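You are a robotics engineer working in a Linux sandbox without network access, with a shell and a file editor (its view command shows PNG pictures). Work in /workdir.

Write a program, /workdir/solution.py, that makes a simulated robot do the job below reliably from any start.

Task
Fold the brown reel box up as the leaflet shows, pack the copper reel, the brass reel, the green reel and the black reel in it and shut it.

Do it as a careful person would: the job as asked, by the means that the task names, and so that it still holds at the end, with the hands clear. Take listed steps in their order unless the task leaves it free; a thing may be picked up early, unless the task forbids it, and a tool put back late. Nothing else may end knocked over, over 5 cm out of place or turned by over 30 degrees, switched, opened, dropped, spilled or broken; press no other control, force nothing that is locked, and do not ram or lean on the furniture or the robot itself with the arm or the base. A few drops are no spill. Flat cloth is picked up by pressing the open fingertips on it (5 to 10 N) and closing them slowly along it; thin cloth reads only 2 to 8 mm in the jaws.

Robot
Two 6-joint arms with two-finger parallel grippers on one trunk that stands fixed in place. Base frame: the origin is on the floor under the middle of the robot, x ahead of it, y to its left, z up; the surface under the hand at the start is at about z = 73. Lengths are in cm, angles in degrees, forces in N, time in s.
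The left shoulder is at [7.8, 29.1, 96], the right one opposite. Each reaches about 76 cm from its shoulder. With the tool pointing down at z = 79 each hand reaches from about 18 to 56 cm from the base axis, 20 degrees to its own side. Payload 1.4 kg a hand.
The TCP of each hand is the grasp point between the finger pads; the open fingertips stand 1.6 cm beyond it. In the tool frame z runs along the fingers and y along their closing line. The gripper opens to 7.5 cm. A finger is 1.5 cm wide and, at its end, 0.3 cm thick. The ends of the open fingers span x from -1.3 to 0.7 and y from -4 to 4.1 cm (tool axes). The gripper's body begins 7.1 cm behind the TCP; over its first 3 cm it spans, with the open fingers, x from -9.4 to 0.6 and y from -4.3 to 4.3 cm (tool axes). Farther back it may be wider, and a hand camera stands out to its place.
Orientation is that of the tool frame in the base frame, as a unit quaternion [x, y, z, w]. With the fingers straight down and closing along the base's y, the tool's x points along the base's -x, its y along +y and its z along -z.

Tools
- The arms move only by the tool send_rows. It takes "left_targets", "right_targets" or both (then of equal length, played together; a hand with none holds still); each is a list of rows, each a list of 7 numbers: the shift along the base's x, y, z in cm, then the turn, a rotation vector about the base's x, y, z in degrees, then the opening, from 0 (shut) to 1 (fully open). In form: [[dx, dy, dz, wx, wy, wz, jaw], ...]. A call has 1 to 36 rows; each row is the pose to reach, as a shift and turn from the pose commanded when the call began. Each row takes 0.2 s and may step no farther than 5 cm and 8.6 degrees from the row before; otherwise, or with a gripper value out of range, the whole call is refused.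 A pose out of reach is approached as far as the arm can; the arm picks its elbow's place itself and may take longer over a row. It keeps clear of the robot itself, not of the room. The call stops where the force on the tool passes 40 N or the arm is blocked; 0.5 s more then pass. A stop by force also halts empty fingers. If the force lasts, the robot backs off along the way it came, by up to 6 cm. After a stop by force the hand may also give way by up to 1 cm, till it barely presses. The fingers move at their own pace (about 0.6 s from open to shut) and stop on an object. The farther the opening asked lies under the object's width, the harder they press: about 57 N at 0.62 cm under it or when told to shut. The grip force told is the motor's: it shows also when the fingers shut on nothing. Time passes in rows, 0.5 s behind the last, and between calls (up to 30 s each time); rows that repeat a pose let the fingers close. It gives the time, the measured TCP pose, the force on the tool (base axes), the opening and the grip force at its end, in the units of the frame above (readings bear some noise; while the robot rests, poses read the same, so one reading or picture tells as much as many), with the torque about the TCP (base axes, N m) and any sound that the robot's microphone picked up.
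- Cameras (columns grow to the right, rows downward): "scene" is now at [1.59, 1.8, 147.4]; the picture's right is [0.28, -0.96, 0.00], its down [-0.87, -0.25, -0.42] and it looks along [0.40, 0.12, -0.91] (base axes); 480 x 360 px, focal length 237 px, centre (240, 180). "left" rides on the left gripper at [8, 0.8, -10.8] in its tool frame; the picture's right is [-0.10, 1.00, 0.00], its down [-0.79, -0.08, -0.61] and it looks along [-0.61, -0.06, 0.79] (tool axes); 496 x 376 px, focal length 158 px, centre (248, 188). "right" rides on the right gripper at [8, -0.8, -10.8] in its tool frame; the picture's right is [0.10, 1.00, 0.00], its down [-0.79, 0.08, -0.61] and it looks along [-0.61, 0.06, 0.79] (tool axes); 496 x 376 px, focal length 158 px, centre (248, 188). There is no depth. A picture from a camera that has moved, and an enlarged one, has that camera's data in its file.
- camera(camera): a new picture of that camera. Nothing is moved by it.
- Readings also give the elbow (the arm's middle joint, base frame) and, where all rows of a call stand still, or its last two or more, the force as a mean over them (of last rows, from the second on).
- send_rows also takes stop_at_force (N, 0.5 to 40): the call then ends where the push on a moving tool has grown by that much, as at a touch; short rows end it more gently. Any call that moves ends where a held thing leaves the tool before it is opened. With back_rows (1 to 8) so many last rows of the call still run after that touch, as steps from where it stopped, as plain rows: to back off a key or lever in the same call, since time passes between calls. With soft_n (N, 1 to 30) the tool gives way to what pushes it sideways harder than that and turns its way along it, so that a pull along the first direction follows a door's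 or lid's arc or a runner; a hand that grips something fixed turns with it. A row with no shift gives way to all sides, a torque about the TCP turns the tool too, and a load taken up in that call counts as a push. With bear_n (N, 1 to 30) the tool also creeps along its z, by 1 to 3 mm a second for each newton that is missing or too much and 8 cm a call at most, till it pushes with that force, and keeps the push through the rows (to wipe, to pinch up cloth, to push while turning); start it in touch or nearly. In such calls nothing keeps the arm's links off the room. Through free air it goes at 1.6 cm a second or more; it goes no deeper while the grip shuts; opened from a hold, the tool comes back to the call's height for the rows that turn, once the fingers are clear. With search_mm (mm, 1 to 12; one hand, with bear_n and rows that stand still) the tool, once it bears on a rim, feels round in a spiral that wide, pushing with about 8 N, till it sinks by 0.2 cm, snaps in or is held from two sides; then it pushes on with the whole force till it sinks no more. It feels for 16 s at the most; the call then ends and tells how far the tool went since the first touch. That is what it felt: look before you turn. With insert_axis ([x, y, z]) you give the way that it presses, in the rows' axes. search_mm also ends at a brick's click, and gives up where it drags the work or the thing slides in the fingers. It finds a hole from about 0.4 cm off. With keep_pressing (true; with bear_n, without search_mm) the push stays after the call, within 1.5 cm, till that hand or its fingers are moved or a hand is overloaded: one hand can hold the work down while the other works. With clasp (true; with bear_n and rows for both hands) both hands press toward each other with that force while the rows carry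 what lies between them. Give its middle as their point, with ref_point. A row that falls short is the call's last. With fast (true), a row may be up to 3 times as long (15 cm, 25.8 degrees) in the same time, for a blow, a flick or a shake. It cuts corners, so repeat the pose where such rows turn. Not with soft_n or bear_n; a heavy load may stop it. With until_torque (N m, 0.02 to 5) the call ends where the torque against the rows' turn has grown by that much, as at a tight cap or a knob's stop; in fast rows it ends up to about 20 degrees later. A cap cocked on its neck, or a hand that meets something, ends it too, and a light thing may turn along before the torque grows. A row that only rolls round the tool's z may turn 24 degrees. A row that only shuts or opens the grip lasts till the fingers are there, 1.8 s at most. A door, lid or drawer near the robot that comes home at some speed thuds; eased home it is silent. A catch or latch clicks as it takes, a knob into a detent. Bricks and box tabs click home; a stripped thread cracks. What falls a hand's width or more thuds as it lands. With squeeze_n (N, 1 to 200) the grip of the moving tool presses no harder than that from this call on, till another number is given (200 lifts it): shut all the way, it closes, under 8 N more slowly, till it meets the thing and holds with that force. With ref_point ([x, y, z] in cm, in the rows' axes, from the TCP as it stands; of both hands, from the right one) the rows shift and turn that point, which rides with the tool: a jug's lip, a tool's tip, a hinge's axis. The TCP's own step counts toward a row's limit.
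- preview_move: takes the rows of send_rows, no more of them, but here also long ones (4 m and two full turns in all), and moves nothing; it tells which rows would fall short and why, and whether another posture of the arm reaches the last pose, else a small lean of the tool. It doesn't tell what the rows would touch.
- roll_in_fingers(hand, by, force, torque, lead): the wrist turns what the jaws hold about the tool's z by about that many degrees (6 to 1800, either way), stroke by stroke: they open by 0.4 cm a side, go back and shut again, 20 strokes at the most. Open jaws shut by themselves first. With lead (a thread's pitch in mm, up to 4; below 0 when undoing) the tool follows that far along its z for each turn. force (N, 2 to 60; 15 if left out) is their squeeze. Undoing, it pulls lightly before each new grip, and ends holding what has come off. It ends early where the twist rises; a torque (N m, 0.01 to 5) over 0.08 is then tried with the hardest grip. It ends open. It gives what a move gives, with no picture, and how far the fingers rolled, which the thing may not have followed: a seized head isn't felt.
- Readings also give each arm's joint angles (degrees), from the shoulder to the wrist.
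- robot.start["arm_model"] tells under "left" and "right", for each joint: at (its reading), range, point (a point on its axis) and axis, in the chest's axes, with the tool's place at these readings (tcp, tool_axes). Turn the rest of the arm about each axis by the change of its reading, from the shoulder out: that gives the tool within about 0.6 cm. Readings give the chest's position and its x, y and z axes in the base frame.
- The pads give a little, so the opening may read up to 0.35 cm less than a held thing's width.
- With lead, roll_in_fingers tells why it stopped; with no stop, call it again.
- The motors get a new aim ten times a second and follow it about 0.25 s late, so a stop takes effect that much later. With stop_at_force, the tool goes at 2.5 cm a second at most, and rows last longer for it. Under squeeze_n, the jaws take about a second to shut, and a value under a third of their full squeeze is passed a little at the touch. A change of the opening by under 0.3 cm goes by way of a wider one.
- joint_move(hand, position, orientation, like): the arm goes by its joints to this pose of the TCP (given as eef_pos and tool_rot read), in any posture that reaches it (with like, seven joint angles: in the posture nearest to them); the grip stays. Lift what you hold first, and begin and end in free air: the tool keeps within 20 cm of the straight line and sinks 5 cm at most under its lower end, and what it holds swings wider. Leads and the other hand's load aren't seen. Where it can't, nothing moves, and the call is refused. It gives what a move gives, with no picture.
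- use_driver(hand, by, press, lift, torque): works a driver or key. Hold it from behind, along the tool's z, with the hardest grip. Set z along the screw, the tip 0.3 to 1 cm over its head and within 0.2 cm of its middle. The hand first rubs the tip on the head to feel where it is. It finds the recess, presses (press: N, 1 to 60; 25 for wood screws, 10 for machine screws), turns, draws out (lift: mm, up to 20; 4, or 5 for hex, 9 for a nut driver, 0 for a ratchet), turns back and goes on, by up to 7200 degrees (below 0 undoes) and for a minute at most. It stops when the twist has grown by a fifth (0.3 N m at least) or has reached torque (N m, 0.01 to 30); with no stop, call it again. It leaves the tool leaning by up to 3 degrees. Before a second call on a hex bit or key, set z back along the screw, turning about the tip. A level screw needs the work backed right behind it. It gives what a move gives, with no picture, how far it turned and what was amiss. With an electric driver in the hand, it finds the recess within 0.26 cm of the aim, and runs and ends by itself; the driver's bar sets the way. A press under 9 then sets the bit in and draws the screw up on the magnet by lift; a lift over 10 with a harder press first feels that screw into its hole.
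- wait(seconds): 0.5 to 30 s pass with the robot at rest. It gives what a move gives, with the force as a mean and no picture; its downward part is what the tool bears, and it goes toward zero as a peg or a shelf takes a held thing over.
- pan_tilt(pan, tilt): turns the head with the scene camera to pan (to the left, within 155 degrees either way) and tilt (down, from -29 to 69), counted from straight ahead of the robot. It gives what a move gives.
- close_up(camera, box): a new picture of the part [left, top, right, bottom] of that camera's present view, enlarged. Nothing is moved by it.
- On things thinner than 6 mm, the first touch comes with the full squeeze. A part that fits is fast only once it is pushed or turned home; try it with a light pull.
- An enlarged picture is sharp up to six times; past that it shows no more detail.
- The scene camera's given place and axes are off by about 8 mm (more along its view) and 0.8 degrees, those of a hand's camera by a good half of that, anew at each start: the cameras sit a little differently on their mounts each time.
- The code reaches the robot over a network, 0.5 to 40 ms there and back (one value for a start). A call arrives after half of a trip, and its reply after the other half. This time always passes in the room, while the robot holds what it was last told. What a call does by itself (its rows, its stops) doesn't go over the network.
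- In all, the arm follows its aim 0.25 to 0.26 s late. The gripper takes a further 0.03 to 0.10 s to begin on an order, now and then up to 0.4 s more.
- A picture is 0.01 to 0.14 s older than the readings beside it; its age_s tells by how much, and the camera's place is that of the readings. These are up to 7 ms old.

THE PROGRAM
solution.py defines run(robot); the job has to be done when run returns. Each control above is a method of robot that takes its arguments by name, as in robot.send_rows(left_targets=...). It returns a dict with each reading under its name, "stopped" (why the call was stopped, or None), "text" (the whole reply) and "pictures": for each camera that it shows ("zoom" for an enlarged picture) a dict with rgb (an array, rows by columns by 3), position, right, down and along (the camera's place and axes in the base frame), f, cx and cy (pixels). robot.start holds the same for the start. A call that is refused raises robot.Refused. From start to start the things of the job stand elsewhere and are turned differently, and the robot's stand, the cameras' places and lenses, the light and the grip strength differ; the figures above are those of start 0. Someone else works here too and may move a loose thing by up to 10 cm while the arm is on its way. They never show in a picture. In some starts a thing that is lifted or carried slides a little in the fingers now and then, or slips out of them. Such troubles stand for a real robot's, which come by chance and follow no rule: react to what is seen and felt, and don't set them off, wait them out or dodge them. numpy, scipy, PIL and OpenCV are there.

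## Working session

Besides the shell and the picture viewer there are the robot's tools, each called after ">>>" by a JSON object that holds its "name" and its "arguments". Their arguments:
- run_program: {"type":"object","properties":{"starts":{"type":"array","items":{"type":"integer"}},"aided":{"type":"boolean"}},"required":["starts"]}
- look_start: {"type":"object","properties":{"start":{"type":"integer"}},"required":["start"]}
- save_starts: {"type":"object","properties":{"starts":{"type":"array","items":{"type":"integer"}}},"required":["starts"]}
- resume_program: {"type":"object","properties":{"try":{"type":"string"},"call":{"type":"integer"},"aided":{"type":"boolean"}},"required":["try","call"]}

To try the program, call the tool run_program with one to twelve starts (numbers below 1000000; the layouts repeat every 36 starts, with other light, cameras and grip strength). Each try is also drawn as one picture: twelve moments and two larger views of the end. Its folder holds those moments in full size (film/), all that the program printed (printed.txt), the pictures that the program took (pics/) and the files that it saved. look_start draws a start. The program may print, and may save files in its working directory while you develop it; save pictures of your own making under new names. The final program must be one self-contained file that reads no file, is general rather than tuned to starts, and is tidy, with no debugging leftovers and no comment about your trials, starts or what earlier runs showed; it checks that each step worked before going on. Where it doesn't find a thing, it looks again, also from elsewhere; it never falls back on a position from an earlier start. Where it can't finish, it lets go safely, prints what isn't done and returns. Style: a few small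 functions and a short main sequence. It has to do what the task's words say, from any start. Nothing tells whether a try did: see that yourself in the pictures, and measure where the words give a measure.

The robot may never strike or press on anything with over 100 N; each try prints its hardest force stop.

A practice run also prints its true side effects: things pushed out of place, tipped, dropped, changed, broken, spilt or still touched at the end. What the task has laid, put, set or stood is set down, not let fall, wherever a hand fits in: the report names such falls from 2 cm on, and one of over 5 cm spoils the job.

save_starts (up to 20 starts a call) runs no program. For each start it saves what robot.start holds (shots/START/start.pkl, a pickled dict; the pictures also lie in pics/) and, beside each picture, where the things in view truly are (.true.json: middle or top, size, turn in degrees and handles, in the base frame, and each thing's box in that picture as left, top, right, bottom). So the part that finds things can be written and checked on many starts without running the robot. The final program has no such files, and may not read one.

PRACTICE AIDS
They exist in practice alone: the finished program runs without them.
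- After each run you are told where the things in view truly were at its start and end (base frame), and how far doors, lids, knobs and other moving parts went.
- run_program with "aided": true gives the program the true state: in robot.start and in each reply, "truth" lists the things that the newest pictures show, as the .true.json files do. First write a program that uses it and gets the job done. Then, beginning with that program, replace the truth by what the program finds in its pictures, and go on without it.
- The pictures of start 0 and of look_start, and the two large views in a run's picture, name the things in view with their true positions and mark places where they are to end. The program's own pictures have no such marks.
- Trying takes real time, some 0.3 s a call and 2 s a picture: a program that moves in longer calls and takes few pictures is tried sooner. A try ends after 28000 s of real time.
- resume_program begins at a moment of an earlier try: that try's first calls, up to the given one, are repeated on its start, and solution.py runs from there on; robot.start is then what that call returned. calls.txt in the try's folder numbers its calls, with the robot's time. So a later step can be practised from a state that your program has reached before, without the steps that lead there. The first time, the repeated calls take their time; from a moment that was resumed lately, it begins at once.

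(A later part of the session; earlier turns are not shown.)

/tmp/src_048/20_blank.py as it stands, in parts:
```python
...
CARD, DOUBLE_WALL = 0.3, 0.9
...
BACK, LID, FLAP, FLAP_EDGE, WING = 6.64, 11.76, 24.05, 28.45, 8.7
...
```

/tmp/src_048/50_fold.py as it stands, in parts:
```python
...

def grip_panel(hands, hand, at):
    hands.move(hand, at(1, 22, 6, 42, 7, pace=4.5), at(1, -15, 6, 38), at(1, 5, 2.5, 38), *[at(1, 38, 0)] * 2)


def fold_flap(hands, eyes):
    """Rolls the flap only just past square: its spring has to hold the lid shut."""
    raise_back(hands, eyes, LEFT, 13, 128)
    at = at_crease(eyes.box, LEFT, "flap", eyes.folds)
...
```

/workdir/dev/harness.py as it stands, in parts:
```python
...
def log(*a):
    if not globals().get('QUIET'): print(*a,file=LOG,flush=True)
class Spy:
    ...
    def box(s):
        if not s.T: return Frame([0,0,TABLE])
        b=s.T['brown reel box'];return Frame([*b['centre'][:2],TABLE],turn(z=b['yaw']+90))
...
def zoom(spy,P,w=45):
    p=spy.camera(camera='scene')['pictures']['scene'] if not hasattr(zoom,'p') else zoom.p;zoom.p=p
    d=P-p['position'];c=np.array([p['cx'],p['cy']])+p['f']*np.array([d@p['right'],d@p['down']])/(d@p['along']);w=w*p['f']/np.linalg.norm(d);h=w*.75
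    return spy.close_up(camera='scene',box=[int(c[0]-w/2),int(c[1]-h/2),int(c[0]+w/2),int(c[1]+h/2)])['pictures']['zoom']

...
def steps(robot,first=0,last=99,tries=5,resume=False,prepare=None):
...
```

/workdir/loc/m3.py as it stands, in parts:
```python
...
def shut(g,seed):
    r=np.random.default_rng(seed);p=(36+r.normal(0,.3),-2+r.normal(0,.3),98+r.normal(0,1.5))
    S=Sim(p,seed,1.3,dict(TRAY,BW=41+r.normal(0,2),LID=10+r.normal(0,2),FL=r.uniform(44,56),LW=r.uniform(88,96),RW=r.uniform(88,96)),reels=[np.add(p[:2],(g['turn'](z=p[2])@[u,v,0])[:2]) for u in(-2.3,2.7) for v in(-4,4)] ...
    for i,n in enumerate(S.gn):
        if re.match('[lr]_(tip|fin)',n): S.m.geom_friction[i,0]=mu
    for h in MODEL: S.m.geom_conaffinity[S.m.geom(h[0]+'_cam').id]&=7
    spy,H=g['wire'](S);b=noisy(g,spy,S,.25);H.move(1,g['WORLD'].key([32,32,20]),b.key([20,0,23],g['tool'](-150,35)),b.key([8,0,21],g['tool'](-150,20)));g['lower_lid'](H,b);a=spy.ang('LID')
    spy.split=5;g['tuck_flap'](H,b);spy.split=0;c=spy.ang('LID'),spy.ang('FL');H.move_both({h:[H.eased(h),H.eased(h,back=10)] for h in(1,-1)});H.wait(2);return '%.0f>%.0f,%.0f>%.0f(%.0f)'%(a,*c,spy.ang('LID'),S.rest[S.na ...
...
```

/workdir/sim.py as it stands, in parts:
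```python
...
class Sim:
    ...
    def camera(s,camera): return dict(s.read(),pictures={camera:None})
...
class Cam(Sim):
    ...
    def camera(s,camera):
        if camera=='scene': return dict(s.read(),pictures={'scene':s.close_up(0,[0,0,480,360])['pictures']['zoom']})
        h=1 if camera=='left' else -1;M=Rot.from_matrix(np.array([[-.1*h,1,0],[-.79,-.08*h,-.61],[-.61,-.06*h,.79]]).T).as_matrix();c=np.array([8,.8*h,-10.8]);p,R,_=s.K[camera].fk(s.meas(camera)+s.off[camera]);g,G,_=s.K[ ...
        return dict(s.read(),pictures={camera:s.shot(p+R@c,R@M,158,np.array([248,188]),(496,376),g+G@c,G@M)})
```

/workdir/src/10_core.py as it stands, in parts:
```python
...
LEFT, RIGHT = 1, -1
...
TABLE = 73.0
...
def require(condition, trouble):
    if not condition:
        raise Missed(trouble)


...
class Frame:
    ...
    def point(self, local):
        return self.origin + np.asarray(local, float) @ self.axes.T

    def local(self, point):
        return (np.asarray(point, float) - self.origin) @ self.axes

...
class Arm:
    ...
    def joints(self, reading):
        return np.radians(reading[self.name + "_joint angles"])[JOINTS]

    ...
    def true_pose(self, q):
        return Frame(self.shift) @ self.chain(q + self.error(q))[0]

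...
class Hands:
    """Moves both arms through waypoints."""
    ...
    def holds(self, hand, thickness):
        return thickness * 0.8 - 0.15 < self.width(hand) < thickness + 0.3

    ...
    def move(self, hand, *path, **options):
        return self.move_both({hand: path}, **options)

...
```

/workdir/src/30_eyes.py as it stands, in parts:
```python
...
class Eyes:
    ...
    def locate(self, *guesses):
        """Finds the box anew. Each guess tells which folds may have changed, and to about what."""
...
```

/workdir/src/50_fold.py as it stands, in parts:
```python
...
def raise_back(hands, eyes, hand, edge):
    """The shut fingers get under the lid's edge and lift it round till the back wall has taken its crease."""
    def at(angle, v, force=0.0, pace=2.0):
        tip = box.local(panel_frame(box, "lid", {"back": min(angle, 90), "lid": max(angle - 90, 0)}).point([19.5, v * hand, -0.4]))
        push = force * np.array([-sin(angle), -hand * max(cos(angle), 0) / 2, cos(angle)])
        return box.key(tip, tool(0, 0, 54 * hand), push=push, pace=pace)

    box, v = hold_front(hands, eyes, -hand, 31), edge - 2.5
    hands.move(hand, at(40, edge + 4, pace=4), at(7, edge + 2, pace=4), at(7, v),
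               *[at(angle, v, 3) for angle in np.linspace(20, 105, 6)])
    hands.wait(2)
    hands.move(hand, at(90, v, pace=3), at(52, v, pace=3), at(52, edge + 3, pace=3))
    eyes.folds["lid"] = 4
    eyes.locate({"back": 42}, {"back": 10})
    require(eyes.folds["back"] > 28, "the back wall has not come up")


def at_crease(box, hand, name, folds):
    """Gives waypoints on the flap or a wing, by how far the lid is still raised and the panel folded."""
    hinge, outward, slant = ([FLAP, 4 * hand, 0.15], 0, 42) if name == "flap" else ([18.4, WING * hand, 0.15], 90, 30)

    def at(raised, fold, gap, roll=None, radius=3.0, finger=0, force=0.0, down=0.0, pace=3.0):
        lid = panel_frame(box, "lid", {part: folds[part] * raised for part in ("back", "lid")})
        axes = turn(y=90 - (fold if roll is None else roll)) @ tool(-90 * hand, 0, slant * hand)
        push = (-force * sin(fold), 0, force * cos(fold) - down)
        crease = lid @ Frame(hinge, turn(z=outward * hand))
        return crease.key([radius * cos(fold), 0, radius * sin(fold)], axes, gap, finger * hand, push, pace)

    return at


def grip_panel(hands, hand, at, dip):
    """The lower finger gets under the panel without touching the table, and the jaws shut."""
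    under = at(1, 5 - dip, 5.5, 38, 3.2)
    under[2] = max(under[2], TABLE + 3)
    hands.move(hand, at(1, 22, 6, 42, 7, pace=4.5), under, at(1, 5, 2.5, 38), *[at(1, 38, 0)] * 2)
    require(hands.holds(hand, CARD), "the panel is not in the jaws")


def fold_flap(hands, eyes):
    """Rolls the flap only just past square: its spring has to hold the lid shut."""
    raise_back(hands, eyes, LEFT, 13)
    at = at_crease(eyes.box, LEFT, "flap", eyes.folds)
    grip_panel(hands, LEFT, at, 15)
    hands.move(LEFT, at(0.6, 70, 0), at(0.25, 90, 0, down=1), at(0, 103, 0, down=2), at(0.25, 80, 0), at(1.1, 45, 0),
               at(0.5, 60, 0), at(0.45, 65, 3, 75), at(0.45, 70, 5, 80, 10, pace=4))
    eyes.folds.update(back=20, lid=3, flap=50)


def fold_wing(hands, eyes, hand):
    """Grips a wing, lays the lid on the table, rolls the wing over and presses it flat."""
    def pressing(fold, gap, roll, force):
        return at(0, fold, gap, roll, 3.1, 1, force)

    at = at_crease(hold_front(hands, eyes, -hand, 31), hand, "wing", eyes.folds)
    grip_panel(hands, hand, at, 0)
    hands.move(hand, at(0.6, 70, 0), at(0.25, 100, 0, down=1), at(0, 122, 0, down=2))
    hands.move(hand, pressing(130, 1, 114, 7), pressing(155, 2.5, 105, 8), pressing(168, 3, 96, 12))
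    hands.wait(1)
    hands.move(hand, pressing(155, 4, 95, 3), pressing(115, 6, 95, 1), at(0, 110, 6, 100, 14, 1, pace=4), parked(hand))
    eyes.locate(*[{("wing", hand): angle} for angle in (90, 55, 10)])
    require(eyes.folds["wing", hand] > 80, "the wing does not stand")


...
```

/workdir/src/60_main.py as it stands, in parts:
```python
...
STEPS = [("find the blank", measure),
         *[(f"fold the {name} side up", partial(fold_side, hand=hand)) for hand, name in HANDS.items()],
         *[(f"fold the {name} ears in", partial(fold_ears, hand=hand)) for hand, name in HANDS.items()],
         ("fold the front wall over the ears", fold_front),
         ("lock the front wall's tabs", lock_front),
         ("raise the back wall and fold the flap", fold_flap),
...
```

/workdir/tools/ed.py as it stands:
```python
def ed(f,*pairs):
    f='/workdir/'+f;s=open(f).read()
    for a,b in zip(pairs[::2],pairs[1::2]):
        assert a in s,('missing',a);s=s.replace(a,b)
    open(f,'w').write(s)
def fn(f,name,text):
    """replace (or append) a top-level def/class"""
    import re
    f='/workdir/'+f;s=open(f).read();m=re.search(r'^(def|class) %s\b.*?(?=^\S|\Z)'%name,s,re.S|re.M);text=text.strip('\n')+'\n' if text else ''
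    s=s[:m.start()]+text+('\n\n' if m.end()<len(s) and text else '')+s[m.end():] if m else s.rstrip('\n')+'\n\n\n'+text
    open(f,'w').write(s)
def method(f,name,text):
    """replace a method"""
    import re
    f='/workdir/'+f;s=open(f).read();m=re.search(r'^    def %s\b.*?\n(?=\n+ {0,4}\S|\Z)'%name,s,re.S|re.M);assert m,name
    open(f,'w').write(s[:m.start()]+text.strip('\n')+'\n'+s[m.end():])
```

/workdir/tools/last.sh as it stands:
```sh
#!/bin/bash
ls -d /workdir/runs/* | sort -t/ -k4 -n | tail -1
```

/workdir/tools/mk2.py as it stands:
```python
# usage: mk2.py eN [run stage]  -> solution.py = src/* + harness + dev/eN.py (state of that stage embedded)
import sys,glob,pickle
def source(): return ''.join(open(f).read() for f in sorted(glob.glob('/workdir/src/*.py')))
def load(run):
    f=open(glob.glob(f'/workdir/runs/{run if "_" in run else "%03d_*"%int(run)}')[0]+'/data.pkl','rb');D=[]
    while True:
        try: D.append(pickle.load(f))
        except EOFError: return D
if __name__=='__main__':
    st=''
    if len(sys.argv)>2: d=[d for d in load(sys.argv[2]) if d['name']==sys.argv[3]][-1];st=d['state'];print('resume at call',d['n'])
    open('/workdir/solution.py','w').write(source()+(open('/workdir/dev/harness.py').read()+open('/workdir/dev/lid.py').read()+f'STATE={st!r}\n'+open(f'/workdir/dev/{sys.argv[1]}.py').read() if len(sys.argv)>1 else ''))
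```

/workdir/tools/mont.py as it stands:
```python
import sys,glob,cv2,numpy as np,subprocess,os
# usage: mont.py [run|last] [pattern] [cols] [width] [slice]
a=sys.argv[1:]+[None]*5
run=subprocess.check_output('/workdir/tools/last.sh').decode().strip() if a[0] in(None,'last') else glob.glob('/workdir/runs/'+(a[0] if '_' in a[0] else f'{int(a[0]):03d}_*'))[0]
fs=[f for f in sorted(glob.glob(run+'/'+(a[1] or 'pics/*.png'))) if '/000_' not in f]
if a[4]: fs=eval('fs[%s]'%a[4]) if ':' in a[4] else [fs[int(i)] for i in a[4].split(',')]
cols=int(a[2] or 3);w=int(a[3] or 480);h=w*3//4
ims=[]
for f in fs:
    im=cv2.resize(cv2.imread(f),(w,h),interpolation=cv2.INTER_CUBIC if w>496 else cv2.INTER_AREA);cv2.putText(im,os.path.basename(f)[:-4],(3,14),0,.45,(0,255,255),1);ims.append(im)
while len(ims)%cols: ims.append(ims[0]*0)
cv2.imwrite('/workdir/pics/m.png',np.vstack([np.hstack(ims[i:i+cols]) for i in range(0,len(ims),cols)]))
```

```bash
cd /workdir; cat runs/056*/log.txt | cut -c1-330 | sed "s/'name.*'pivot'//"; ls runs/056*/pics | grep png | tr '\n' ' '; python3 tools/mont.py 56 'pics/*.png' 3 480 -12:
```

```text
#137 hold_front t=272 box(32.3,-3.9,0.3;0/2) RS=89 LS=90 RF=90 LF=90 RB=87 LB=88 FW=90 WT=82 IW=99 BW=17 |r e0.9,-0.0,0.2 F4 w0.83/59 
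   see hold_front [1.] err 0.2,0.1,-0.8 BW=20/17
#139 raise_back t=277 LB=90 LID=13 LW=4 |l e-0.7,0.0,-0.3 F4 w0.02 
#140 raise_back(w) t=280 
#141 raise_back t=282 BW=41 LW=2 |l F1 w0.02 
   see raise_back [0.81 0.81] err 0.5,0.1,-0.3 BW=45/41
#143 probe t=286 LID=0 |l F4 w5.98 
[53.19  0.2  92.69] [53.25 -0.01 92.68] [25.9, 49.7, 0.0, 46.3, 57.7, 55.2, -60.7] {: [51.4, -3.8, 85.6], 'now': 0.0, 'shut_open': [90.0, 0.0]} 41.1 0.5
#147 probe t=287 |l F7 w5.50 
[53.41  0.2  88.08] [53.17 -0.06 87.99] [25.3, 54.4, 0.0, 48.2, 55.0, 52.9, -61.2] {: [51.4, -3.8, 85.6], 'now': 0.0, 'shut_open': [90.0, 0.0]} 41.1 0.5
#151 probe t=288 box(32.0,-3.8,0.3;0/2) BW=44 |l e-0.0,-0.3,-0.5 F4 w2.47 
[52.68  0.21 88.5 ] [52.68 -0.05 88.02] [25.5, 52.5, 0.0, 51.7, 53.1, 52.9, -61.0] {: [50.6, -3.8, 86.3], 'now': 0.1, 'shut_open': [90.0, 0.0]} 44.4 0.9
#155 probe t=289 LID=4 FL=37 |l F4 w0.15/59 
[51.07  0.22 89.06] [50.75 -0.03 89.09] [26.3, 47.1, 0.0, 59.1, 50.8, 52.8, -59.4] {: [50.3, -3.8, 86.4], 'now': 37.0, 'shut_open': [90.0, 0.0]} 44.1 3.5
== 8 (call 158) RS=89 LS=89 RF=90 LF=90 RB=88 LB=89 FW=90 WT=81 IW=99 BW=44 LID=4 LW=1 FL=37
167_scene.png 169_zoom.png 173_zoom.png 176_left.png 177_zoom.png 178_right.png 180_left.png 181_zoom.png 182_right.png 184_left.png 185_zoom.png 186_right.png 188_left.png 189_zoom.png 190_right.png 
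```

View /workdir/pics/m.png

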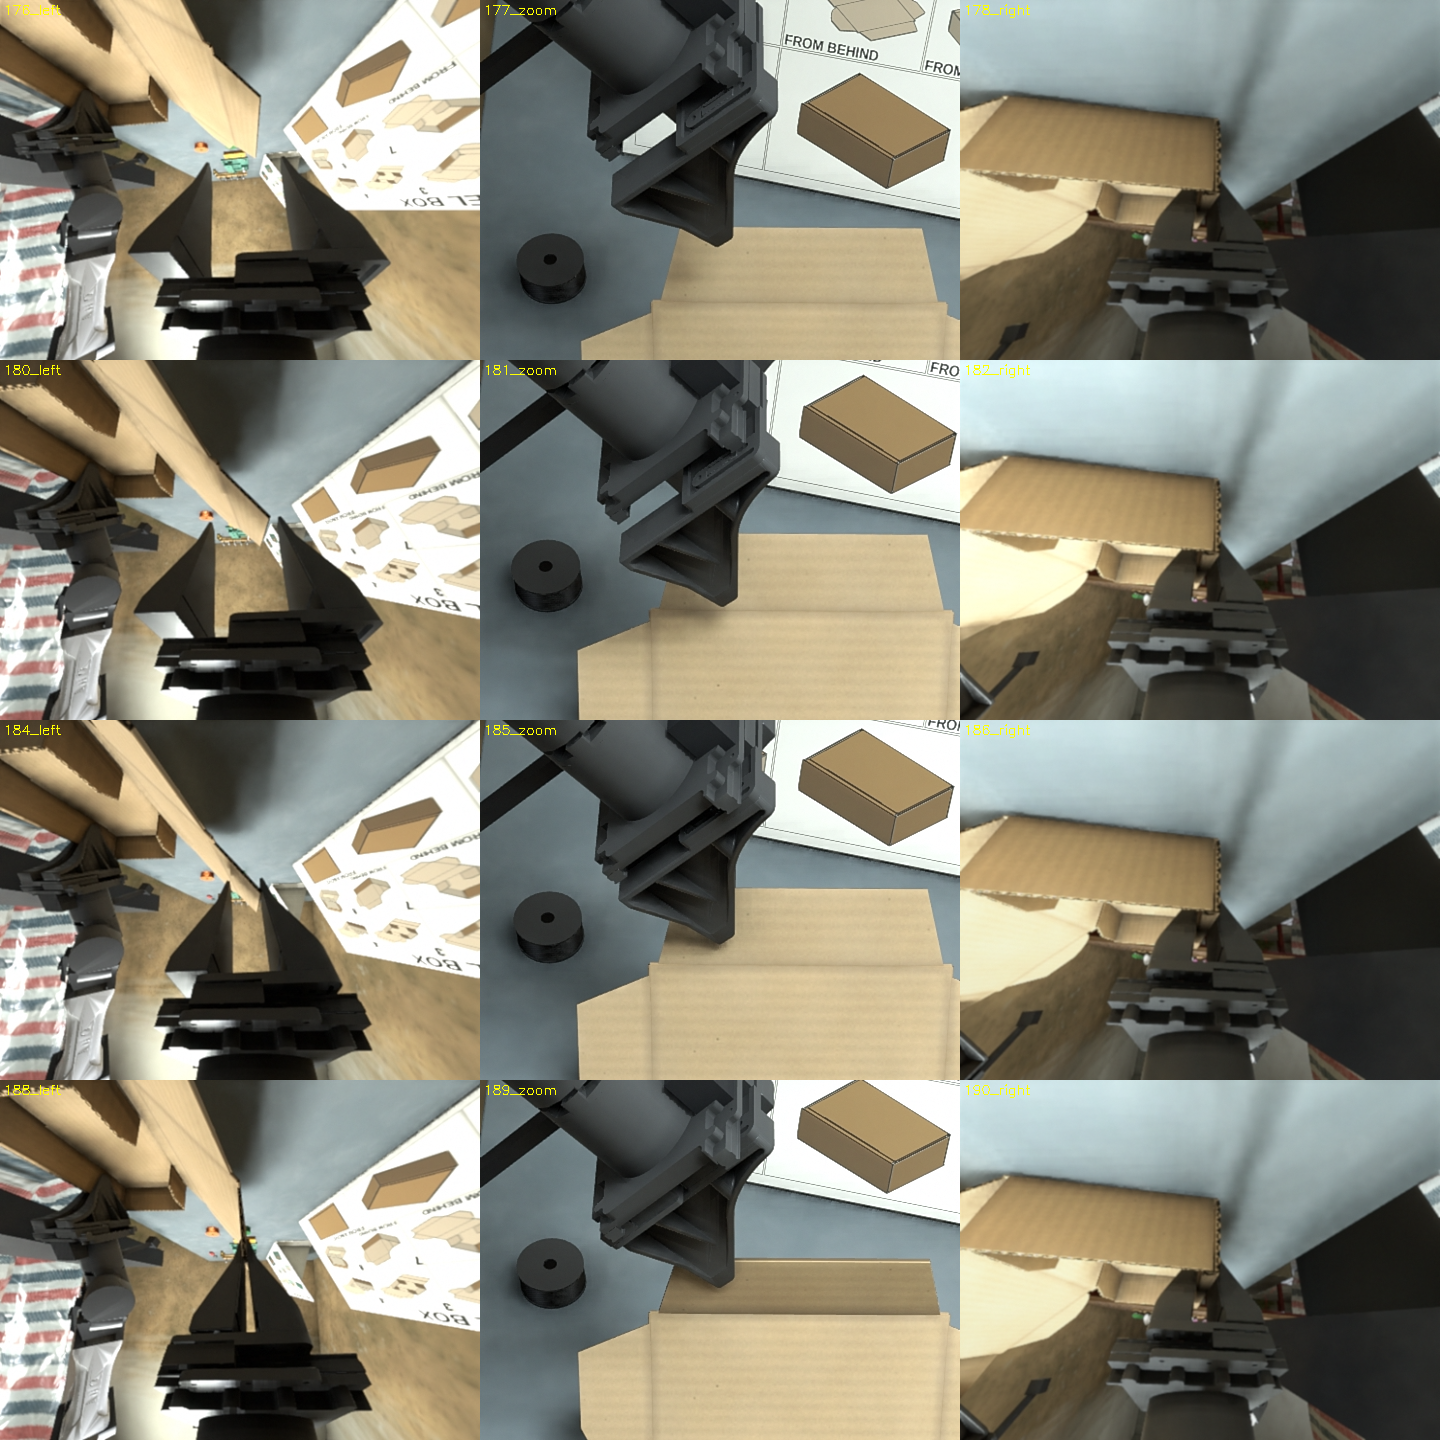

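```bash
cd /workdir; PYTHONPATH=tools python3 - <<'E'
from ed import *
f='src/50_fold.py'
ed(f,'''    eyes.folds["lid"] = 4
    eyes.locate({"back": 42}, {"back": 10})
    require(eyes.folds["back"] > 28, "the back wall has not come up")
''','''    eyes.locate({"back": 42}, {"back": 10})
    require(eyes.folds["back"] > 28, "the back wall has not come up")
    eyes.folds["back"] = np.clip(eyes.folds["back"], 41, 43)  # the lid now faces the camera, which hardly shows its angle
''','''    hinge, outward, slant = ([FLAP, 4 * hand, 0.15], 0, 42) if name == "flap" else ([18.4, WING * hand, 0.15], 90, 30)
''','''    hinge, outward, slant, grip = ([FLAP, 4 * hand, 0.15], 0, 42, 2.5) if name == "flap" else ([18.4, WING * hand, 0.15], 90, 30, 3)
''','radius=3.0, finger','radius=grip, finger','grip_panel(hands, hand, at, 0)','grip_panel(hands, hand, at)')
fn(f,'grip_panel','''def grip_panel(hands, hand, at):
    """The lower finger gets under the panel without touching the table, and the jaws shut."""
    under = at(1, -8, 5.5, 38, 2.2)
    under[2] = max(under[2], TABLE + 3.2)
    hands.move(hand, at(1, 22, 6, 42, 7, pace=4.5), under, *[at(1, 5, 2.5, 38, 2.3)] * 3, *[at(1, 38, 0)] * 2)
    require(hands.holds(hand, CARD), "the panel is not in the jaws")
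''')
fn(f,'fold_flap','''def fold_flap(hands, eyes):
    """Rolls the flap only just past square: its spring has to hold the lid shut."""
    raise_back(hands, eyes, LEFT, 13)
    at = at_crease(eyes.box, LEFT, "flap", eyes.folds)
    grip_panel(hands, LEFT, at)
    hands.move(LEFT, at(0.7, 70, 0), at(0.45, 90, 0, down=0.5), *[at(0.3, 103, 0, down=1)] * 2)
    require(hands.holds(LEFT, CARD), "the flap has slipped")
    hands.move(LEFT, at(0.4, 80, 0), at(0.5, 65, 3, 75), at(0.5, 70, 5, 80, 10, pace=4))
    eyes.folds.update(back=25, lid=3, flap=50)
''')
E
(TRIES=1 timeout 280 python3 loc/full.py 0:12 7 11); echo; python3 loc/full.py 1 7 11; cut -c1-150 /tmp/full.log | grep -E "grip_panel|fold_flap|see|=="; cat > dev/e3.py <<'E'
def run(robot): print(steps(robot,7,11,tries=1,resume=True),steps.misses)
E
python3 tools/mk2.py e3 055_start38 7;  grep -E "fold_flap|== (8|11) " runs/055_start{37,41}/log.txt runs/051_start{48,56}/log.txt | cut -c1-170
```

```text
0:FAIL['7:stopped: the force passed it']t33!stop!ik | 1:okt81!cam | 2:okt81!cam | 3:okt81!cam | 4:okt81 | 5:okt81 | 6:okt81!cam | 7:okt81!cam | 8:okt81 | 9:okt81!cam | 10:okt81 | 11:FAIL['7:stopped: the force passed it']t32!stop!ik | 
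1:okt81 6.860285520553589
   see hold_front [1.] err -0.1,-0.0,0.0 BW=12/13
   see hold_front [1.] err -0.1,0.1,-0.2 BW=13/13
   see raise_back [0.95 0.96] err 0.2,0.0,-0.6 BW=45/43
#14 grip_panel t=22 LID=3 FL=32 |l e-0.5,-0.2,0.4 F15 w0.37/57 FL:l_tipp=57 FL:l_finp=3 FL:l_tipn=57
#15 fold_flap t=24 BW=15 LID=-0 FL=101 |l e0.2,-0.2,0.4 F5 w0.37/57 FL:l_tipp=58 FL:l_tipn=57
#16 fold_flap t=26 BW=29 FL=52 |l F2 w5.00 FL:l_tipp=58 FL:l_tipn=57
== 8 (call 16) RS=90 LS=90 RF=89 LF=89 RB=89 LB=89 FW=90 WT=90 IW=90 BW=29 LID=-1 LW=-0 FL=52
   see hold_front [1.] err -0.0,0.1,-0.3 BW=27/29 FL=49/52
#19 grip_panel t=31 LID=-2 LW=37 |l F8 w0.37/57 LW:l_tipp=57 LW:l_tipn=57
   see fold_wing [1.   1.   0.81] err -0.1,0.1,-0.2 BW=18/18 FL=50/51 LW=95/95
== 9 (call 24) RS=90 LS=90 RF=89 LF=89 RB=89 LB=89 FW=90 WT=90 IW=90 BW=18 LID=-1 LW=95 FL=51
   see hold_front [1.] err -0.0,-0.0,-0.0 BW=17/18 FL=50/51
   see hold_front [1.] err -0.1,-0.1,0.2 BW=17/18 FL=50/51
#31 grip_panel t=54 BW=22 LID=-3 RW=37 |r F7 w0.37/57 FW:l_tipn=57 IW:l_tipp=57 RW:r_tipn=57 RW:r_tipp=57
   see fold_wing [1.   1.   0.81] err -0.1,-0.1,0.2 BW=17/19 FL=50/51 RW=94/94
== 10 (call 36) RS=90 LS=90 RF=90 LF=90 RB=89 LB=89 FW=90 WT=90 IW=90 BW=19 LID=-1 LW=94 FL=51 RW=94
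   see hold_front [1.] err -0.0,-0.1,0.2 BW=17/19 FL=51/51
   see raise_back [1. 1.] err -0.0,-0.1,0.1 BW=42/43 FL=47/51
   see hold_front [1.] err -0.0,-0.1,0.2 BW=41/42 FL=48/52
== 11 (call 47) RS=89 LS=89 RF=89 LF=89 RB=89 LB=89 FW=90 WT=90 IW=90 BW=44 LID=-1 LW=94 FL=52 RW=94
resume at call 135
runs/055_start37/log.txt:#132 fold_flap t=267 FL=48 |l F4 w4.99 
runs/055_start37/log.txt:== 8 (call 132) LS=90 LF=90 LB=90 RS=89 RF=90 RB=88 BW=41 LID=3 FW=90 WT=80 IW=100 LW=1 FL=48
runs/055_start37/log.txt:== 11 (call 165) LS=90 LF=90 LB=89 RS=89 RF=90 RB=88 BW=41 LID=3 FW=90 WT=78 IW=101 LW=166 FL=47 RW=90
runs/055_start41/log.txt:#153 fold_flap t=313 FL=48 |l F4 w4.95 
runs/055_start41/log.txt:== 8 (call 153) LS=90 LF=90 LB=90 RS=90 RF=90 RB=86 BW=41 FW=90 LID=4 WT=80 IW=100 LW=1 FL=48
runs/055_start41/log.txt:== 11 (call 186) LS=90 LF=90 LB=89 RS=90 RF=90 RB=86 BW=41 FW=90 LID=4 WT=78 IW=101 LW=92 FL=47 RW=92
runs/051_start48/log.txt:#202 fold_flap t=384 LID=6 FL=49 |l F2 w5.03 
runs/051_start48/log.txt:== 8 (call 202) LS=90 LF=90 LB=90 RS=90 RF=90 RB=89 BW=42 LID=6 FW=90 WT=80 IW=100 LW=1 FL=49
runs/051_start48/log.txt:== 11 (call 250) LS=90 LF=90 LB=89 RS=89 RF=90 RB=89 BW=38 LID=4 FW=90 WT=79 IW=100 LW=91 FL=46 RW=87
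runs/051_start56/log.txt:#143 fold_flap t=285 box(31.1,-3.3,0.1;1/0) FL=49 |l F1 w4.98 
runs/051_start56/log.txt:== 8 (call 143) LS=90 LF=90 LB=90 RS=89 RF=90 RB=89 BW=42 LID=6 FW=90 WT=81 IW=99 LW=1 FL=49
runs/051_start56/log.txt:== 11 (call 176) LS=90 LF=90 LB=89 RS=89 RF=90 RB=89 BW=41 LID=4 FW=90 WT=79 IW=100 LW=90 FL=48 RW=94
```

```bash
cd /workdir; PYTHONPATH=tools python3 - <<'E'
from ed import *
f='src/50_fold.py'
ed(f,'at(1, -8, 5.5, 38, 2.2)','at(1, -4, 5.5, 46, 2.1)','TABLE + 3.2','TABLE + 3','at(1, 22, 6, 42, 7, pace=4.5), under, *[at(1, 5, 2.5, 38, 2.3)] * 3, *[at(1, 38, 0)] * 2','at(1, 30, 6, 52, 7, pace=4.5), under, *[at(1, 8, 2.5, 46, 2.2)] * 3, *[at(1, 46, 0)] * 2')
E
(TRIES=1 timeout 280 python3 loc/full.py 0:24 7 11); echo;python3 tools/mk2.py e3 055_start38 7
```

```text
0:okt80 | 1:okt80!cam | 2:okt80 | 3:okt80!cam | 4:okt81 | 5:okt80 | 6:okt81!cam | 7:okt81 | 8:okt80 | 9:okt81!cam | 10:okt81 | 11:okt81 | 12:okt80!cam | 13:okt81!cam | 14:okt81 | 15:okt81 | 16:okt80!cam | 17:okt80 | 18:okt81!cam | 19:okt80!cam | 20:okt81 | 21:okt80 | 22:okt81!cam | 23:okt80 | 
resume at call 135
```

>>> {"name": "resume_program", "arguments": {"try": "055_start38", "call": 135, "aided": true}}

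```text
start 38: the program ran to its end; ended at 353 s after 43 calls; force stops 0; side effects: none; picture: runs/057_start38/film.png
truly, at the start (base frame, cm): brown reel box middle [40.5, -13.8, 73.1], turned -62.0 degrees; copper reel middle [37.1, -37.6, 74.0], turned 97.0 degrees; brown reel box inside top [40.6, -13.7, 73.3], turned -62.0 degrees; brass reel middle [40.4, 14.5, 74.0], turned 12.0 degrees; green reel middle [48.2, -37.4, 74.0], turned -89.0 degrees; black reel middle [29.8, 12.8, 74.0], turned -148.0 degrees; brown reel box left side middle [35.0, -3.5, 73.1], turned to 0.0 degrees (shut 90.0, open 0.0); brown reel box left front ear middle [26.8, -7.8, 73.1], turned to -0.0 degrees (shut 90.0, open 0.0); brown reel box left back ear middle [43.1, 0.8, 73.1], turned to 0.0 degrees (shut 90.0, open 0.0); brown reel box inner wall middle [27.3, -20.9, 73.1], turned to -0.0 degrees (shut 90.0, open 0.0); brown reel box wall top middle [29.8, -19.5, 73.1], turned to -0.0 degrees (shut 90.0, open 0.0); brown reel box front wall middle [32.3, -18.2, 73.1], turned to -0.0 degrees (shut 90.0, open 0.0); brown reel box right front ear middle [37.8, -28.5, 73.1], turned to -0.0 degrees (shut 90.0, open 0.0); brown reel box left lid wing middle [51.6, 4.1, 73.1], turned to 0.0 degrees (shut 90.0, open 0.0); brown reel box back wall middle [48.6, -9.5, 73.1], turned to -0.0 degrees (shut 90.0, open 0.0); brown reel box right side middle [46.0, -24.2, 73.1], turned to 0.0 degrees (shut 90.0, open 0.0)
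truly, at the end (base frame, cm): brown reel box middle [36.0, -3.0, 73.1], turned -90.0 degrees; copper reel middle [37.1, -37.6, 74.0], turned 97.0 degrees; brown reel box inside top [36.1, -3.0, 73.3], turned -90.0 degrees; brass reel middle [40.4, 14.5, 74.0], turned 12.0 degrees; green reel middle [48.2, -37.4, 74.0], turned -89.0 degrees; black reel middle [63.7, 13.2, 74.0], turned -100.0 degrees; brown reel box right side middle [36.0, -12.2, 75.7], turned to 88.8 degrees (shut 90.0, open 0.0); brown reel box right lid wing middle [49.9, -11.8, 82.3], turned to 84.2 degrees (shut 90.0, open 0.0); brown reel box right back ear middle [42.4, -9.3, 75.8], turned to 87.9 degrees (shut 90.0, open 0.0); brown reel box left side middle [35.9, 6.2, 75.7], turned to 89.4 degrees (shut 90.0, open 0.0); brown reel box wall top middle [29.6, -3.0, 78.3], turned to 78.8 degrees (shut 90.0, open 0.0); brown reel box inner wall middle [30.0, -3.0, 75.9], turned to 100.2 degrees (shut 90.0, open 0.0); brown reel box front wall middle [29.3, -3.0, 75.7], turned to 89.5 degrees (shut 90.0, open 0.0); slide block middle [48.0, -48.5, 73.8], turned 0.0 degrees; brown reel box left lid wing middle [49.8, 5.9, 82.3], turned to 85.7 degrees (shut 90.0, open 0.0); brown reel box left back ear middle [42.3, 3.4, 75.7], turned to 89.0 degrees (shut 90.0, open 0.0)
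truly, parts that move: brown reel box left side turns from 90 (shut) to 0 (open) degrees: 0 at the start, 0 to 89.5 on the way, 89.4 at the end; brown reel box left front ear turns from 90 (shut) to 0 (open) degrees: -0 at the start, -0 to -0 on the way, -0 at the end; brown reel box left back ear turns from 90 (shut) to 0 (open) degrees: 0 at the start, 0 to 90.1 on the way, 89 at the end; brown reel box inner wall turns from 90 (shut) to 0 (open) degrees: -0 at the start, -0 to 100.7 on the way, 100.2 at the end; brown reel box wall top turns from 90 (shut) to 0 (open) degrees: -0 at the start, -0 to 81.6 on the way, 78.8 at the end; brown reel box front wall turns from 90 (shut) to 0 (open) degrees: -0 at the start, -0 to 90.3 on the way, 89.5 at the end; brown reel box right front ear turns from 90 (shut) to 0 (open) degrees: -0 at the start, -0 to -0 on the way, -0 at the end; brown reel box left lid wing turns from 90 (shut) to 0 (open) degrees: 0 at the start, 0 to 159.8 on the way, 85.7 at the end
True []
```

```bash
cd /workdir; cat runs/057*/log.txt | cut -c1-150 | grep -E "grip_panel|fold_flap|see|==|MISS"
```

```text
   see hold_front [0.99] err 0.2,0.1,-0.9 BW=20/17
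   see raise_back [0.81 0.81] err 0.5,0.2,-0.4 BW=48/41
#143 grip_panel t=286 box(31.9,-3.8,0.2;0/1) BW=37 LID=3 FL=48 |l e0.1,-0.4,0.2 F4 w0.21/59 
#144 fold_flap t=288 BW=8 LID=1 FL=104 |l e-0.9,-0.3,-0.3 F1 w0.21/59 
#145 fold_flap t=290 BW=16 FL=52 |l F4 w4.96 
== 8 (call 145) RS=89 LS=89 RB=88 LB=89 FW=90 WT=81 IW=99 BW=16 LID=0 LW=1 FL=52
   see hold_front [0.92] err 0.1,0.1,-0.8 BW=15/16 FL=55/52
#148 grip_panel t=296 box(31.8,-3.2,0.2;-1/1) BW=18 LID=-3 LW=43 |l F4 w0.22/59 
   see fold_wing [0.99 0.99 0.8 ] err 0.2,0.2,-1.1 BW=13/15 FL=55/51 LW=85/160
== 9 (call 153) RS=89 LS=89 RB=88 LB=89 FW=90 WT=81 IW=99 BW=15 LID=-0 LW=160 FL=51
   see hold_front [0.92] err 0.2,0.1,-0.5 BW=11/14 FL=56/51
   see hold_front [0.98] err 0.1,0.1,-0.2 BW=11/14 FL=55/51
#161 grip_panel t=322 LID=-3 RW=44 |r F2 w0.21/59 
   see fold_wing [0.98 0.99 0.81] err 0.2,0.1,-0.4 BW=12/14 FL=57/51 RW=86/156
== 10 (call 166) RS=89 LS=89 RB=88 LB=89 FW=90 WT=80 IW=100 BW=14 LID=-0 LW=86 FL=51 RW=156
   see hold_front [0.98] err 0.3,0.1,-0.5 BW=12/14 FL=57/51
   see raise_back [0.98 0.97] err 0.2,0.1,-0.3 BW=41/14 FL=55/51
   see hold_front [0.96] err 0.2,0.1,-0.4 BW=40/41 FL=57/51
== 11 (call 178) RS=89 LS=89 RB=88 LB=89 FW=90 WT=79 IW=100 BW=41 LID=3 LW=86 FL=51 RW=84
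```

```bash
cd /workdir; PYTHONPATH=tools python3 - <<'E'
from ed import *
f='src/50_fold.py'
ed(f,'''    hinge, outward, slant, grip = ([FLAP, 4 * hand, 0.15], 0, 42, 2.5) if name == "flap" else ([18.4, WING * hand, 0.15], 90, 30, 3)
''','''    hinge, outward, slant = ([FLAP, 4 * hand, 0.15], 0, 42) if name == "flap" else ([18.4, WING * hand, 0.15], 90, 30)
''','radius=grip, finger','radius=2.8, finger','grip_panel(hands, LEFT, at)','grip_panel(hands, LEFT, at, eyes.folds["flap"])','''    grip_panel(hands, hand, at)
''','''    grip_panel(hands, hand, at, eyes.folds["wing", hand])
''','at(0.45, 90, 0, down=0.5), *[at(0.3, 103, 0, down=1)] * 2)','at(0.5, 90, 0), *[at(0.4, 102, 0, down=0.5)] * 2)','at(0.4, 80, 0), at(0.5, 65, 3, 75), at(0.5, 70, 5, 80, 10, pace=4))','at(0.45, 80, 0), at(0.5, 65, 3, 75), at(0.5, 70, 5, 80, 10, pace=4))',
'back=25, lid=3, flap=50','back=22, flap=50')
fn(f,'grip_panel','''def grip_panel(hands, hand, at, fold):
    """The lower finger gets under the panel without touching the table, and the jaws shut."""
    roll = max(fold, 46)
    under = at(1, fold - 4, 5.5, roll, 2.2)
    under[2] = max(under[2], TABLE + 3)
    hands.move(hand, at(1, max(fold, 30), 6, roll + 6, 7, pace=4.5), under, *[at(1, fold + 6, 2.5, roll, 2.5)] * 2, *[at(1, roll, 0)] * 2)
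    require(hands.holds(hand, CARD), "the panel is not in the jaws")
''')
E
cat > dev/e3.py <<'E'
def run(robot): print(steps(robot,7,10,tries=1,resume=True,prepare=lambda spy,H,E:setattr(spy,'split',0)),steps.misses)
E
python3 tools/mk2.py e3 055_start38 7; grep -h "fold_wing" runs/057*/log.txt runs/055_start37/log.txt | cut -c1-140
```

```text
resume at call 135
#149 fold_wing t=298 BW=2 LID=-4 LW=122 |l F7 w0.21/59 
#150 fold_wing t=300 box(31.8,-3.5,0.1;-2/0) BW=-0 LID=0 LW=160 |l e-0.4,0.6,0.1 F13 w3.00 
#151 fold_wing(w) t=302 
#152 fold_wing t=306 BW=15 |l F1 w7.45 
   see fold_wing [0.99 0.99 0.8 ] err 0.2,0.2,-1.1 BW=13/15 FL=55/51 LW=85/160
#162 fold_wing t=325 IW=100 BW=4 LID=-8 RW=124 |r e-0.1,0.5,0.6 F6 w0.19/59 
#163 fold_wing t=327 BW=-0 LID=0 RW=155 |r e-0.3,-0.6,0.3 F12 w3.00 
#164 fold_wing(w) t=328 
#165 fold_wing t=332 box(31.4,-3.1,0.1;3/0) BW=14 |r F2 w7.31 
   see fold_wing [0.98 0.99 0.81] err 0.2,0.1,-0.4 BW=12/14 FL=57/51 RW=86/156
#136 fold_wing t=275 BW=4 LID=-6 LW=123 |l e0.2,-0.3,0.4 F6 w0.18/56 
#137 fold_wing t=277 BW=-0 LID=0 LW=166 |l e-0.3,0.4,0.0 F13 w2.95 
#138 fold_wing(w) t=278 
#139 fold_wing t=282 BW=15 |l F2 w7.37 
   see fold_wing [0.98 0.98 0.8 ] err -0.0,-0.0,-0.6 BW=12/15 FL=52/48 LW=89/166
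#149 fold_wing t=302 BW=4 LID=-7 RW=123 |r e0.3,0.6,0.8 F1 w0.18/56 
#150 fold_wing t=304 BW=-0 LID=0 RW=165 |r e-0.3,-0.5,0.2 F13 w3.00 
#151 fold_wing(w) t=306 
#152 fold_wing t=309 box(31.5,-3.2,0.1;3/0) BW=14 |r F3 w7.37 
   see fold_wing [0.98 0.98 0.8 ] err 0.1,0.0,-0.6 BW=11/14 FL=54/48 RW=91/166
```

>>> {"name": "resume_program", "arguments": {"try": "055_start38", "call": 135, "aided": true}}

```text
start 38: the program ran to its end; ended at 332 s after 31 calls; force stops 0; side effects: reel box front is still touched; reel box inner is still touched; picture: runs/058_start38/film.png
truly, at the start (base frame, cm): brown reel box middle [40.5, -13.8, 73.1], turned -62.0 degrees; copper reel middle [37.1, -37.6, 74.0], turned 97.0 degrees; brown reel box inside top [40.6, -13.7, 73.3], turned -62.0 degrees; brass reel middle [40.4, 14.5, 74.0], turned 12.0 degrees; green reel middle [48.2, -37.4, 74.0], turned -89.0 degrees; black reel middle [29.8, 12.8, 74.0], turned -148.0 degrees; brown reel box left side middle [35.0, -3.5, 73.1], turned to 0.0 degrees (shut 90.0, open 0.0); brown reel box left front ear middle [26.8, -7.8, 73.1], turned to -0.0 degrees (shut 90.0, open 0.0); brown reel box left back ear middle [43.1, 0.8, 73.1], turned to 0.0 degrees (shut 90.0, open 0.0); brown reel box inner wall middle [27.3, -20.9, 73.1], turned to -0.0 degrees (shut 90.0, open 0.0); brown reel box wall top middle [29.8, -19.5, 73.1], turned to -0.0 degrees (shut 90.0, open 0.0); brown reel box front wall middle [32.3, -18.2, 73.1], turned to -0.0 degrees (shut 90.0, open 0.0); brown reel box right front ear middle [37.8, -28.5, 73.1], turned to -0.0 degrees (shut 90.0, open 0.0); brown reel box left lid wing middle [51.6, 4.1, 73.1], turned to 0.0 degrees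 (shut 90.0, open 0.0); brown reel box back wall middle [48.6, -9.5, 73.1], turned to -0.0 degrees (shut 90.0, open 0.0); brown reel box right side middle [46.0, -24.2, 73.1], turned to 0.0 degrees (shut 90.0, open 0.0)
truly, at the end (base frame, cm): brown reel box middle [31.5, -2.8, 73.2], turned -87.0 degrees; copper reel middle [37.1, -37.6, 74.0], turned 97.0 degrees; brown reel box inside top [31.7, -2.8, 73.3], turned -87.0 degrees; brass reel middle [40.4, 14.5, 74.0], turned 12.0 degrees; green reel middle [48.2, -37.4, 74.0], turned -89.0 degrees; black reel middle [63.7, 13.2, 74.0], turned -100.0 degrees; brown reel box front wall middle [24.8, -3.2, 75.7], turned to 89.6 degrees (shut 90.0, open 0.0); brown reel box inner wall middle [25.5, -3.1, 75.9], turned to 100.2 degrees (shut 90.0, open 0.0); brown reel box wall top middle [25.1, -3.1, 78.3], turned to 80.3 degrees (shut 90.0, open 0.0); brown reel box left side middle [31.0, 6.4, 75.7], turned to 89.4 degrees (shut 90.0, open 0.0); brown reel box left back ear middle [37.5, 3.9, 75.8], turned to 88.6 degrees (shut 90.0, open 0.0); brown reel box right side middle [32.0, -12.0, 75.7], turned to 88.8 degrees (shut 90.0, open 0.0); brown reel box back wall middle [40.6, -2.3, 73.8], turned to 14.0 degrees (shut 90.0, open 0.0); brown reel box right back ear middle [38.3, -8.8, 75.8], turned to 87.7 degrees (shut 90.0, open 0.0); brown reel box lid middle [49.1, -1.8, 75.9], turned to -0.5 degrees (shut 90.0, open 0.0); brown reel box left lid wing middle [48.4, 7.0, 77.8], turned to 85.2 degrees (shut 90.0, open 0.0)
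truly, parts that move: brown reel box left side turns from 90 (shut) to 0 (open) degrees: 0 at the start, 0 to 89.5 on the way, 89.4 at the end; brown reel box left front ear turns from 90 (shut) to 0 (open) degrees: -0 at the start, -0 to -0 on the way, -0 at the end; brown reel box left back ear turns from 90 (shut) to 0 (open) degrees: 0 at the start, 0 to 90.1 on the way, 88.6 at the end; brown reel box inner wall turns from 90 (shut) to 0 (open) degrees: -0 at the start, -0 to 100.2 on the way, 100.2 at the end; brown reel box wall top turns from 90 (shut) to 0 (open) degrees: -0 at the start, -0 to 81.6 on the way, 80.3 at the end; brown reel box front wall turns from 90 (shut) to 0 (open) degrees: -0 at the start, -0 to 90.3 on the way, 89.6 at the end; brown reel box right front ear turns from 90 (shut) to 0 (open) degrees: -0 at the start, -0 to -0 on the way, -0 at the end; brown reel box left lid wing turns from 90 (shut) to 0 (open) degrees: 0 at the start, 0 to 158.6 on the way, 85.2 at the end
True []
```

```bash
cd /workdir; cat runs/058*/log.txt | cut -c1-150 | grep -E "grip_panel|fold_flap|fold_wing|MISS"
```

```text
#143 grip_panel t=286 box(32.0,-3.9,0.2;0/1) BW=37 LID=3 FL=47 |l e0.1,-0.4,0.2 F8 w0.21/59 
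#144 fold_flap t=288 BW=12 LID=1 FL=104 |l e-0.6,-0.2,-0.4 F2 w0.21/59 
#145 fold_flap t=290 BW=20 FL=52 |l e-0.1,0.1,-0.5 F2 w4.97 
#148 grip_panel t=295 box(31.8,-3.2,0.2;-1/1) LID=-2 LW=44 |l F4 w0.22/59 
#149 fold_wing t=298 BW=2 LID=-6 LW=122 |l F7 w0.20/59 
#150 fold_wing t=300 box(31.8,-3.5,0.1;-2/0) BW=-0 LID=0 LW=158 |l e-0.6,0.8,0.1 F12 w2.98 
#151 fold_wing(w) t=302 
#152 fold_wing t=306 BW=15 |l F3 w7.38 
   see fold_wing [0.99 0.99 0.81] err 0.2,0.2,-0.1 BW=15/15 FL=56/51 LW=85/159
#161 grip_panel t=322 BW=12 LID=-3 RW=45 |r F1 w0.21/59 
#162 fold_wing t=325 LB=89 BW=4 LID=-7 RW=124 |r e-0.0,0.6,0.7 F8 w0.19/59 
#163 fold_wing t=327 BW=-0 LID=0 RW=148 |r e-0.2,-0.8,0.4 F13 w3.04/1 
#164 fold_wing(w) t=328 
#165 fold_wing t=332 box(31.5,-2.8,0.1;3/0) BW=14 |r F1 w7.33 
   see fold_wing [0.98 0.99 0.81] err 0.2,0.1,-0.1 BW=14/14 FL=58/51 RW=83/149
```

```bash
cd /workdir; PYTHONPATH=tools python3 - <<'E'
from ed import *
f='src/50_fold.py'
ed(f,'return at(0, fold, gap, roll, 3.1, 1, force)','return at(0, fold, gap, roll, 2.6 + force / 10, 1, force)')
E
cat > dev/e3.py <<'E'
def run(robot): print(steps(robot,7,10,tries=1,resume=True),steps.misses)
_fw=fold_wing
def fw(H,E,hand):
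    H.robot.split=2;_fw(H,E,hand);H.robot.split=0
STEPS[9]=('w',partial(fw,hand=RIGHT))
E
python3 tools/mk2.py e3 055_start38 7
```

```text
resume at call 135
```

>>> {"name": "resume_program", "arguments": {"try": "055_start38", "call": 135, "aided": true}}

```text
start 38: the program ran to its end; ended at 360 s after 70 calls; force stops 0; side effects: reel box front is still touched; reel box inner is still touched; picture: runs/059_start38/film.png
truly, at the start (base frame, cm): brown reel box middle [40.5, -13.8, 73.1], turned -62.0 degrees; copper reel middle [37.1, -37.6, 74.0], turned 97.0 degrees; brown reel box inside top [40.6, -13.7, 73.3], turned -62.0 degrees; brass reel middle [40.4, 14.5, 74.0], turned 12.0 degrees; green reel middle [48.2, -37.4, 74.0], turned -89.0 degrees; black reel middle [29.8, 12.8, 74.0], turned -148.0 degrees; brown reel box left side middle [35.0, -3.5, 73.1], turned to 0.0 degrees (shut 90.0, open 0.0); brown reel box left front ear middle [26.8, -7.8, 73.1], turned to -0.0 degrees (shut 90.0, open 0.0); brown reel box left back ear middle [43.1, 0.8, 73.1], turned to 0.0 degrees (shut 90.0, open 0.0); brown reel box inner wall middle [27.3, -20.9, 73.1], turned to -0.0 degrees (shut 90.0, open 0.0); brown reel box wall top middle [29.8, -19.5, 73.1], turned to -0.0 degrees (shut 90.0, open 0.0); brown reel box front wall middle [32.3, -18.2, 73.1], turned to -0.0 degrees (shut 90.0, open 0.0); brown reel box right front ear middle [37.8, -28.5, 73.1], turned to -0.0 degrees (shut 90.0, open 0.0); brown reel box left lid wing middle [51.6, 4.1, 73.1], turned to 0.0 degrees (shut 90.0, open 0.0); brown reel box back wall middle [48.6, -9.5, 73.1], turned to -0.0 degrees (shut 90.0, open 0.0); brown reel box right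 side middle [46.0, -24.2, 73.1], turned to 0.0 degrees (shut 90.0, open 0.0)
truly, at the end (base frame, cm): brown reel box middle [31.3, -3.0, 73.2], turned -87.0 degrees; copper reel middle [37.1, -37.6, 74.0], turned 97.0 degrees; brown reel box inside top [31.5, -3.0, 73.3], turned -87.0 degrees; brass reel middle [40.4, 14.5, 74.0], turned 12.0 degrees; green reel middle [48.2, -37.4, 74.0], turned -89.0 degrees; black reel middle [63.7, 13.2, 74.0], turned -100.0 degrees; brown reel box front wall middle [24.7, -3.3, 75.7], turned to 89.6 degrees (shut 90.0, open 0.0); brown reel box inner wall middle [25.3, -3.3, 75.9], turned to 100.1 degrees (shut 90.0, open 0.0); brown reel box wall top middle [25.0, -3.3, 78.3], turned to 80.4 degrees (shut 90.0, open 0.0); brown reel box left side middle [30.9, 6.2, 75.7], turned to 89.4 degrees (shut 90.0, open 0.0); brown reel box left back ear middle [37.4, 3.7, 75.7], turned to 88.6 degrees (shut 90.0, open 0.0); brown reel box right side middle [31.8, -12.2, 75.7], turned to 88.8 degrees (shut 90.0, open 0.0); brown reel box back wall middle [40.5, -2.5, 73.8], turned to 13.8 degrees (shut 90.0, open 0.0); brown reel box right back ear middle [38.1, -9.0, 75.8], turned to 87.7 degrees (shut 90.0, open 0.0); brown reel box left lid wing middle [48.3, 6.7, 77.7], turned to 86.6 degrees (shut 90.0, open 0.0); brown reel box lid middle [48.9, -2.1, 75.8], turned to -0.4 degrees (shut 90.0, open 0.0)
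truly, parts that move: brown reel box left side turns from 90 (shut) to 0 (open) degrees: 0 at the start, 0 to 89.5 on the way, 89.4 at the end; brown reel box left front ear turns from 90 (shut) to 0 (open) degrees: -0 at the start, -0 to -0 on the way, -0 at the end; brown reel box left back ear turns from 90 (shut) to 0 (open) degrees: 0 at the start, 0 to 90 on the way, 88.6 at the end; brown reel box inner wall turns from 90 (shut) to 0 (open) degrees: -0 at the start, -0 to 100.1 on the way, 100.1 at the end; brown reel box wall top turns from 90 (shut) to 0 (open) degrees: -0 at the start, -0 to 81.7 on the way, 80.4 at the end; brown reel box front wall turns from 90 (shut) to 0 (open) degrees: -0 at the start, -0 to 90.3 on the way, 89.6 at the end; brown reel box right front ear turns from 90 (shut) to 0 (open) degrees: -0 at the start, -0 to -0 on the way, -0 at the end; brown reel box left lid wing turns from 90 (shut) to 0 (open) degrees: 0 at the start, 0 to 160.6 on the way, 86.6 at the end
True []
```

```bash
cd /workdir; cat runs/059*/log.txt | cut -c1-150 | grep -E "fold_wing|MISS" | grep "W="
```

```text
#149 fold_wing t=299 BW=2 LID=-6 LW=122 |l F7 w0.20/59 
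#150 fold_wing t=300 box(31.9,-3.5,0.1;-2/0) BW=-0 LID=0 LW=160 |l e-0.6,1.2,-0.0 F13 w2.97 
#152 fold_wing t=306 BW=14 |l F3 w7.51 
   see fold_wing [0.99 0.99 0.81] err 0.1,0.2,-1.0 BW=15/14 FL=56/51 LW=86/161
#187 fold_wing.2 t=341 BW=9 RW=57 |r F2 w0.21/59 
#188 fold_wing.4 t=342 BW=7 RW=69 |r F2 w0.21/59 
#189 fold_wing.6 t=343 BW=4 RW=81 |r F1 w0.21/59 
#190 fold_wing.8 t=344 BW=2 RW=94 |r F3 w0.21/59 
#191 fold_wing.10 t=345 RW=107 |r F3 w0.21/59 
#192 fold_wing.12 t=346 BW=5 LID=-7 RW=123 |r e-0.0,0.5,0.5 F5 w0.21/59 
#193 fold_wing.2 t=347 BW=-0 LID=-0 RW=120 |r F4 w0.45/2 
#194 fold_wing.4 t=348 RW=153 |r F5 w1.79/3 
#196 fold_wing.8 t=351 RW=155 |r e-0.2,-1.2,0.3 F12 w3.03 
#198 fold_wing.2 t=353 RW=114 |r F5 w4.00/2 
#199 fold_wing.4 t=354 box(31.3,-3.0,0.1;3/0) BW=15 RW=100 |r F3 w6.02 
#200 fold_wing.6 t=355 LB=89 RW=87 |r F4 w5.99 
   see fold_wing [0.98 0.98 0.79] err 0.2,0.1,-0.6 BW=13/14 FL=58/51 RW=89/87
```

```bash
cd /workdir; for s in 3 6 9; do python3 loc/full.py $s 7 11 >/dev/null; grep -hoE "^#[0-9]+ \S+|\S+_(cam|stalk|body|motor|m5)[:=]\S*" /tmp/full.log | grep -B1 -E "_(cam|stalk|body|motor|m5)" | tr '\n' ' '; echo; done; cat > dev/e3.py <<'E'
def run(robot): print(steps(robot,7,10,tries=1,resume=True),steps.misses)
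_w=Hands.wait
def w(s,t):
    _w(s,t)
    if t==1:
        zoom(s.robot,np.array([40,-3,78.]),36);s.robot.camera(camera='left');s.robot.camera(camera='right')
        for h,A in s.arms.items(): P=s.robot.box().local(A.true_pose(A.joints(s.reading)).point([[8,.8*h,-10.8],[0,0,1.6]]));log(P,s.reading[A.name+'_force'],s.reading[A.name+'_torque'])
Hands.wait=w
E
python3 tools/mk2.py e3 055_start38 7
```

```text
#39 raise_back FL:l_m5=2 #40 raise_back(w) FL:l_m5=2 
#39 raise_back FL:l_m5=5 #40 raise_back(w) FL:l_m5=2 
#39 raise_back FL:l_m5=5 #40 raise_back(w) FL:l_m5=2 
resume at call 135
```

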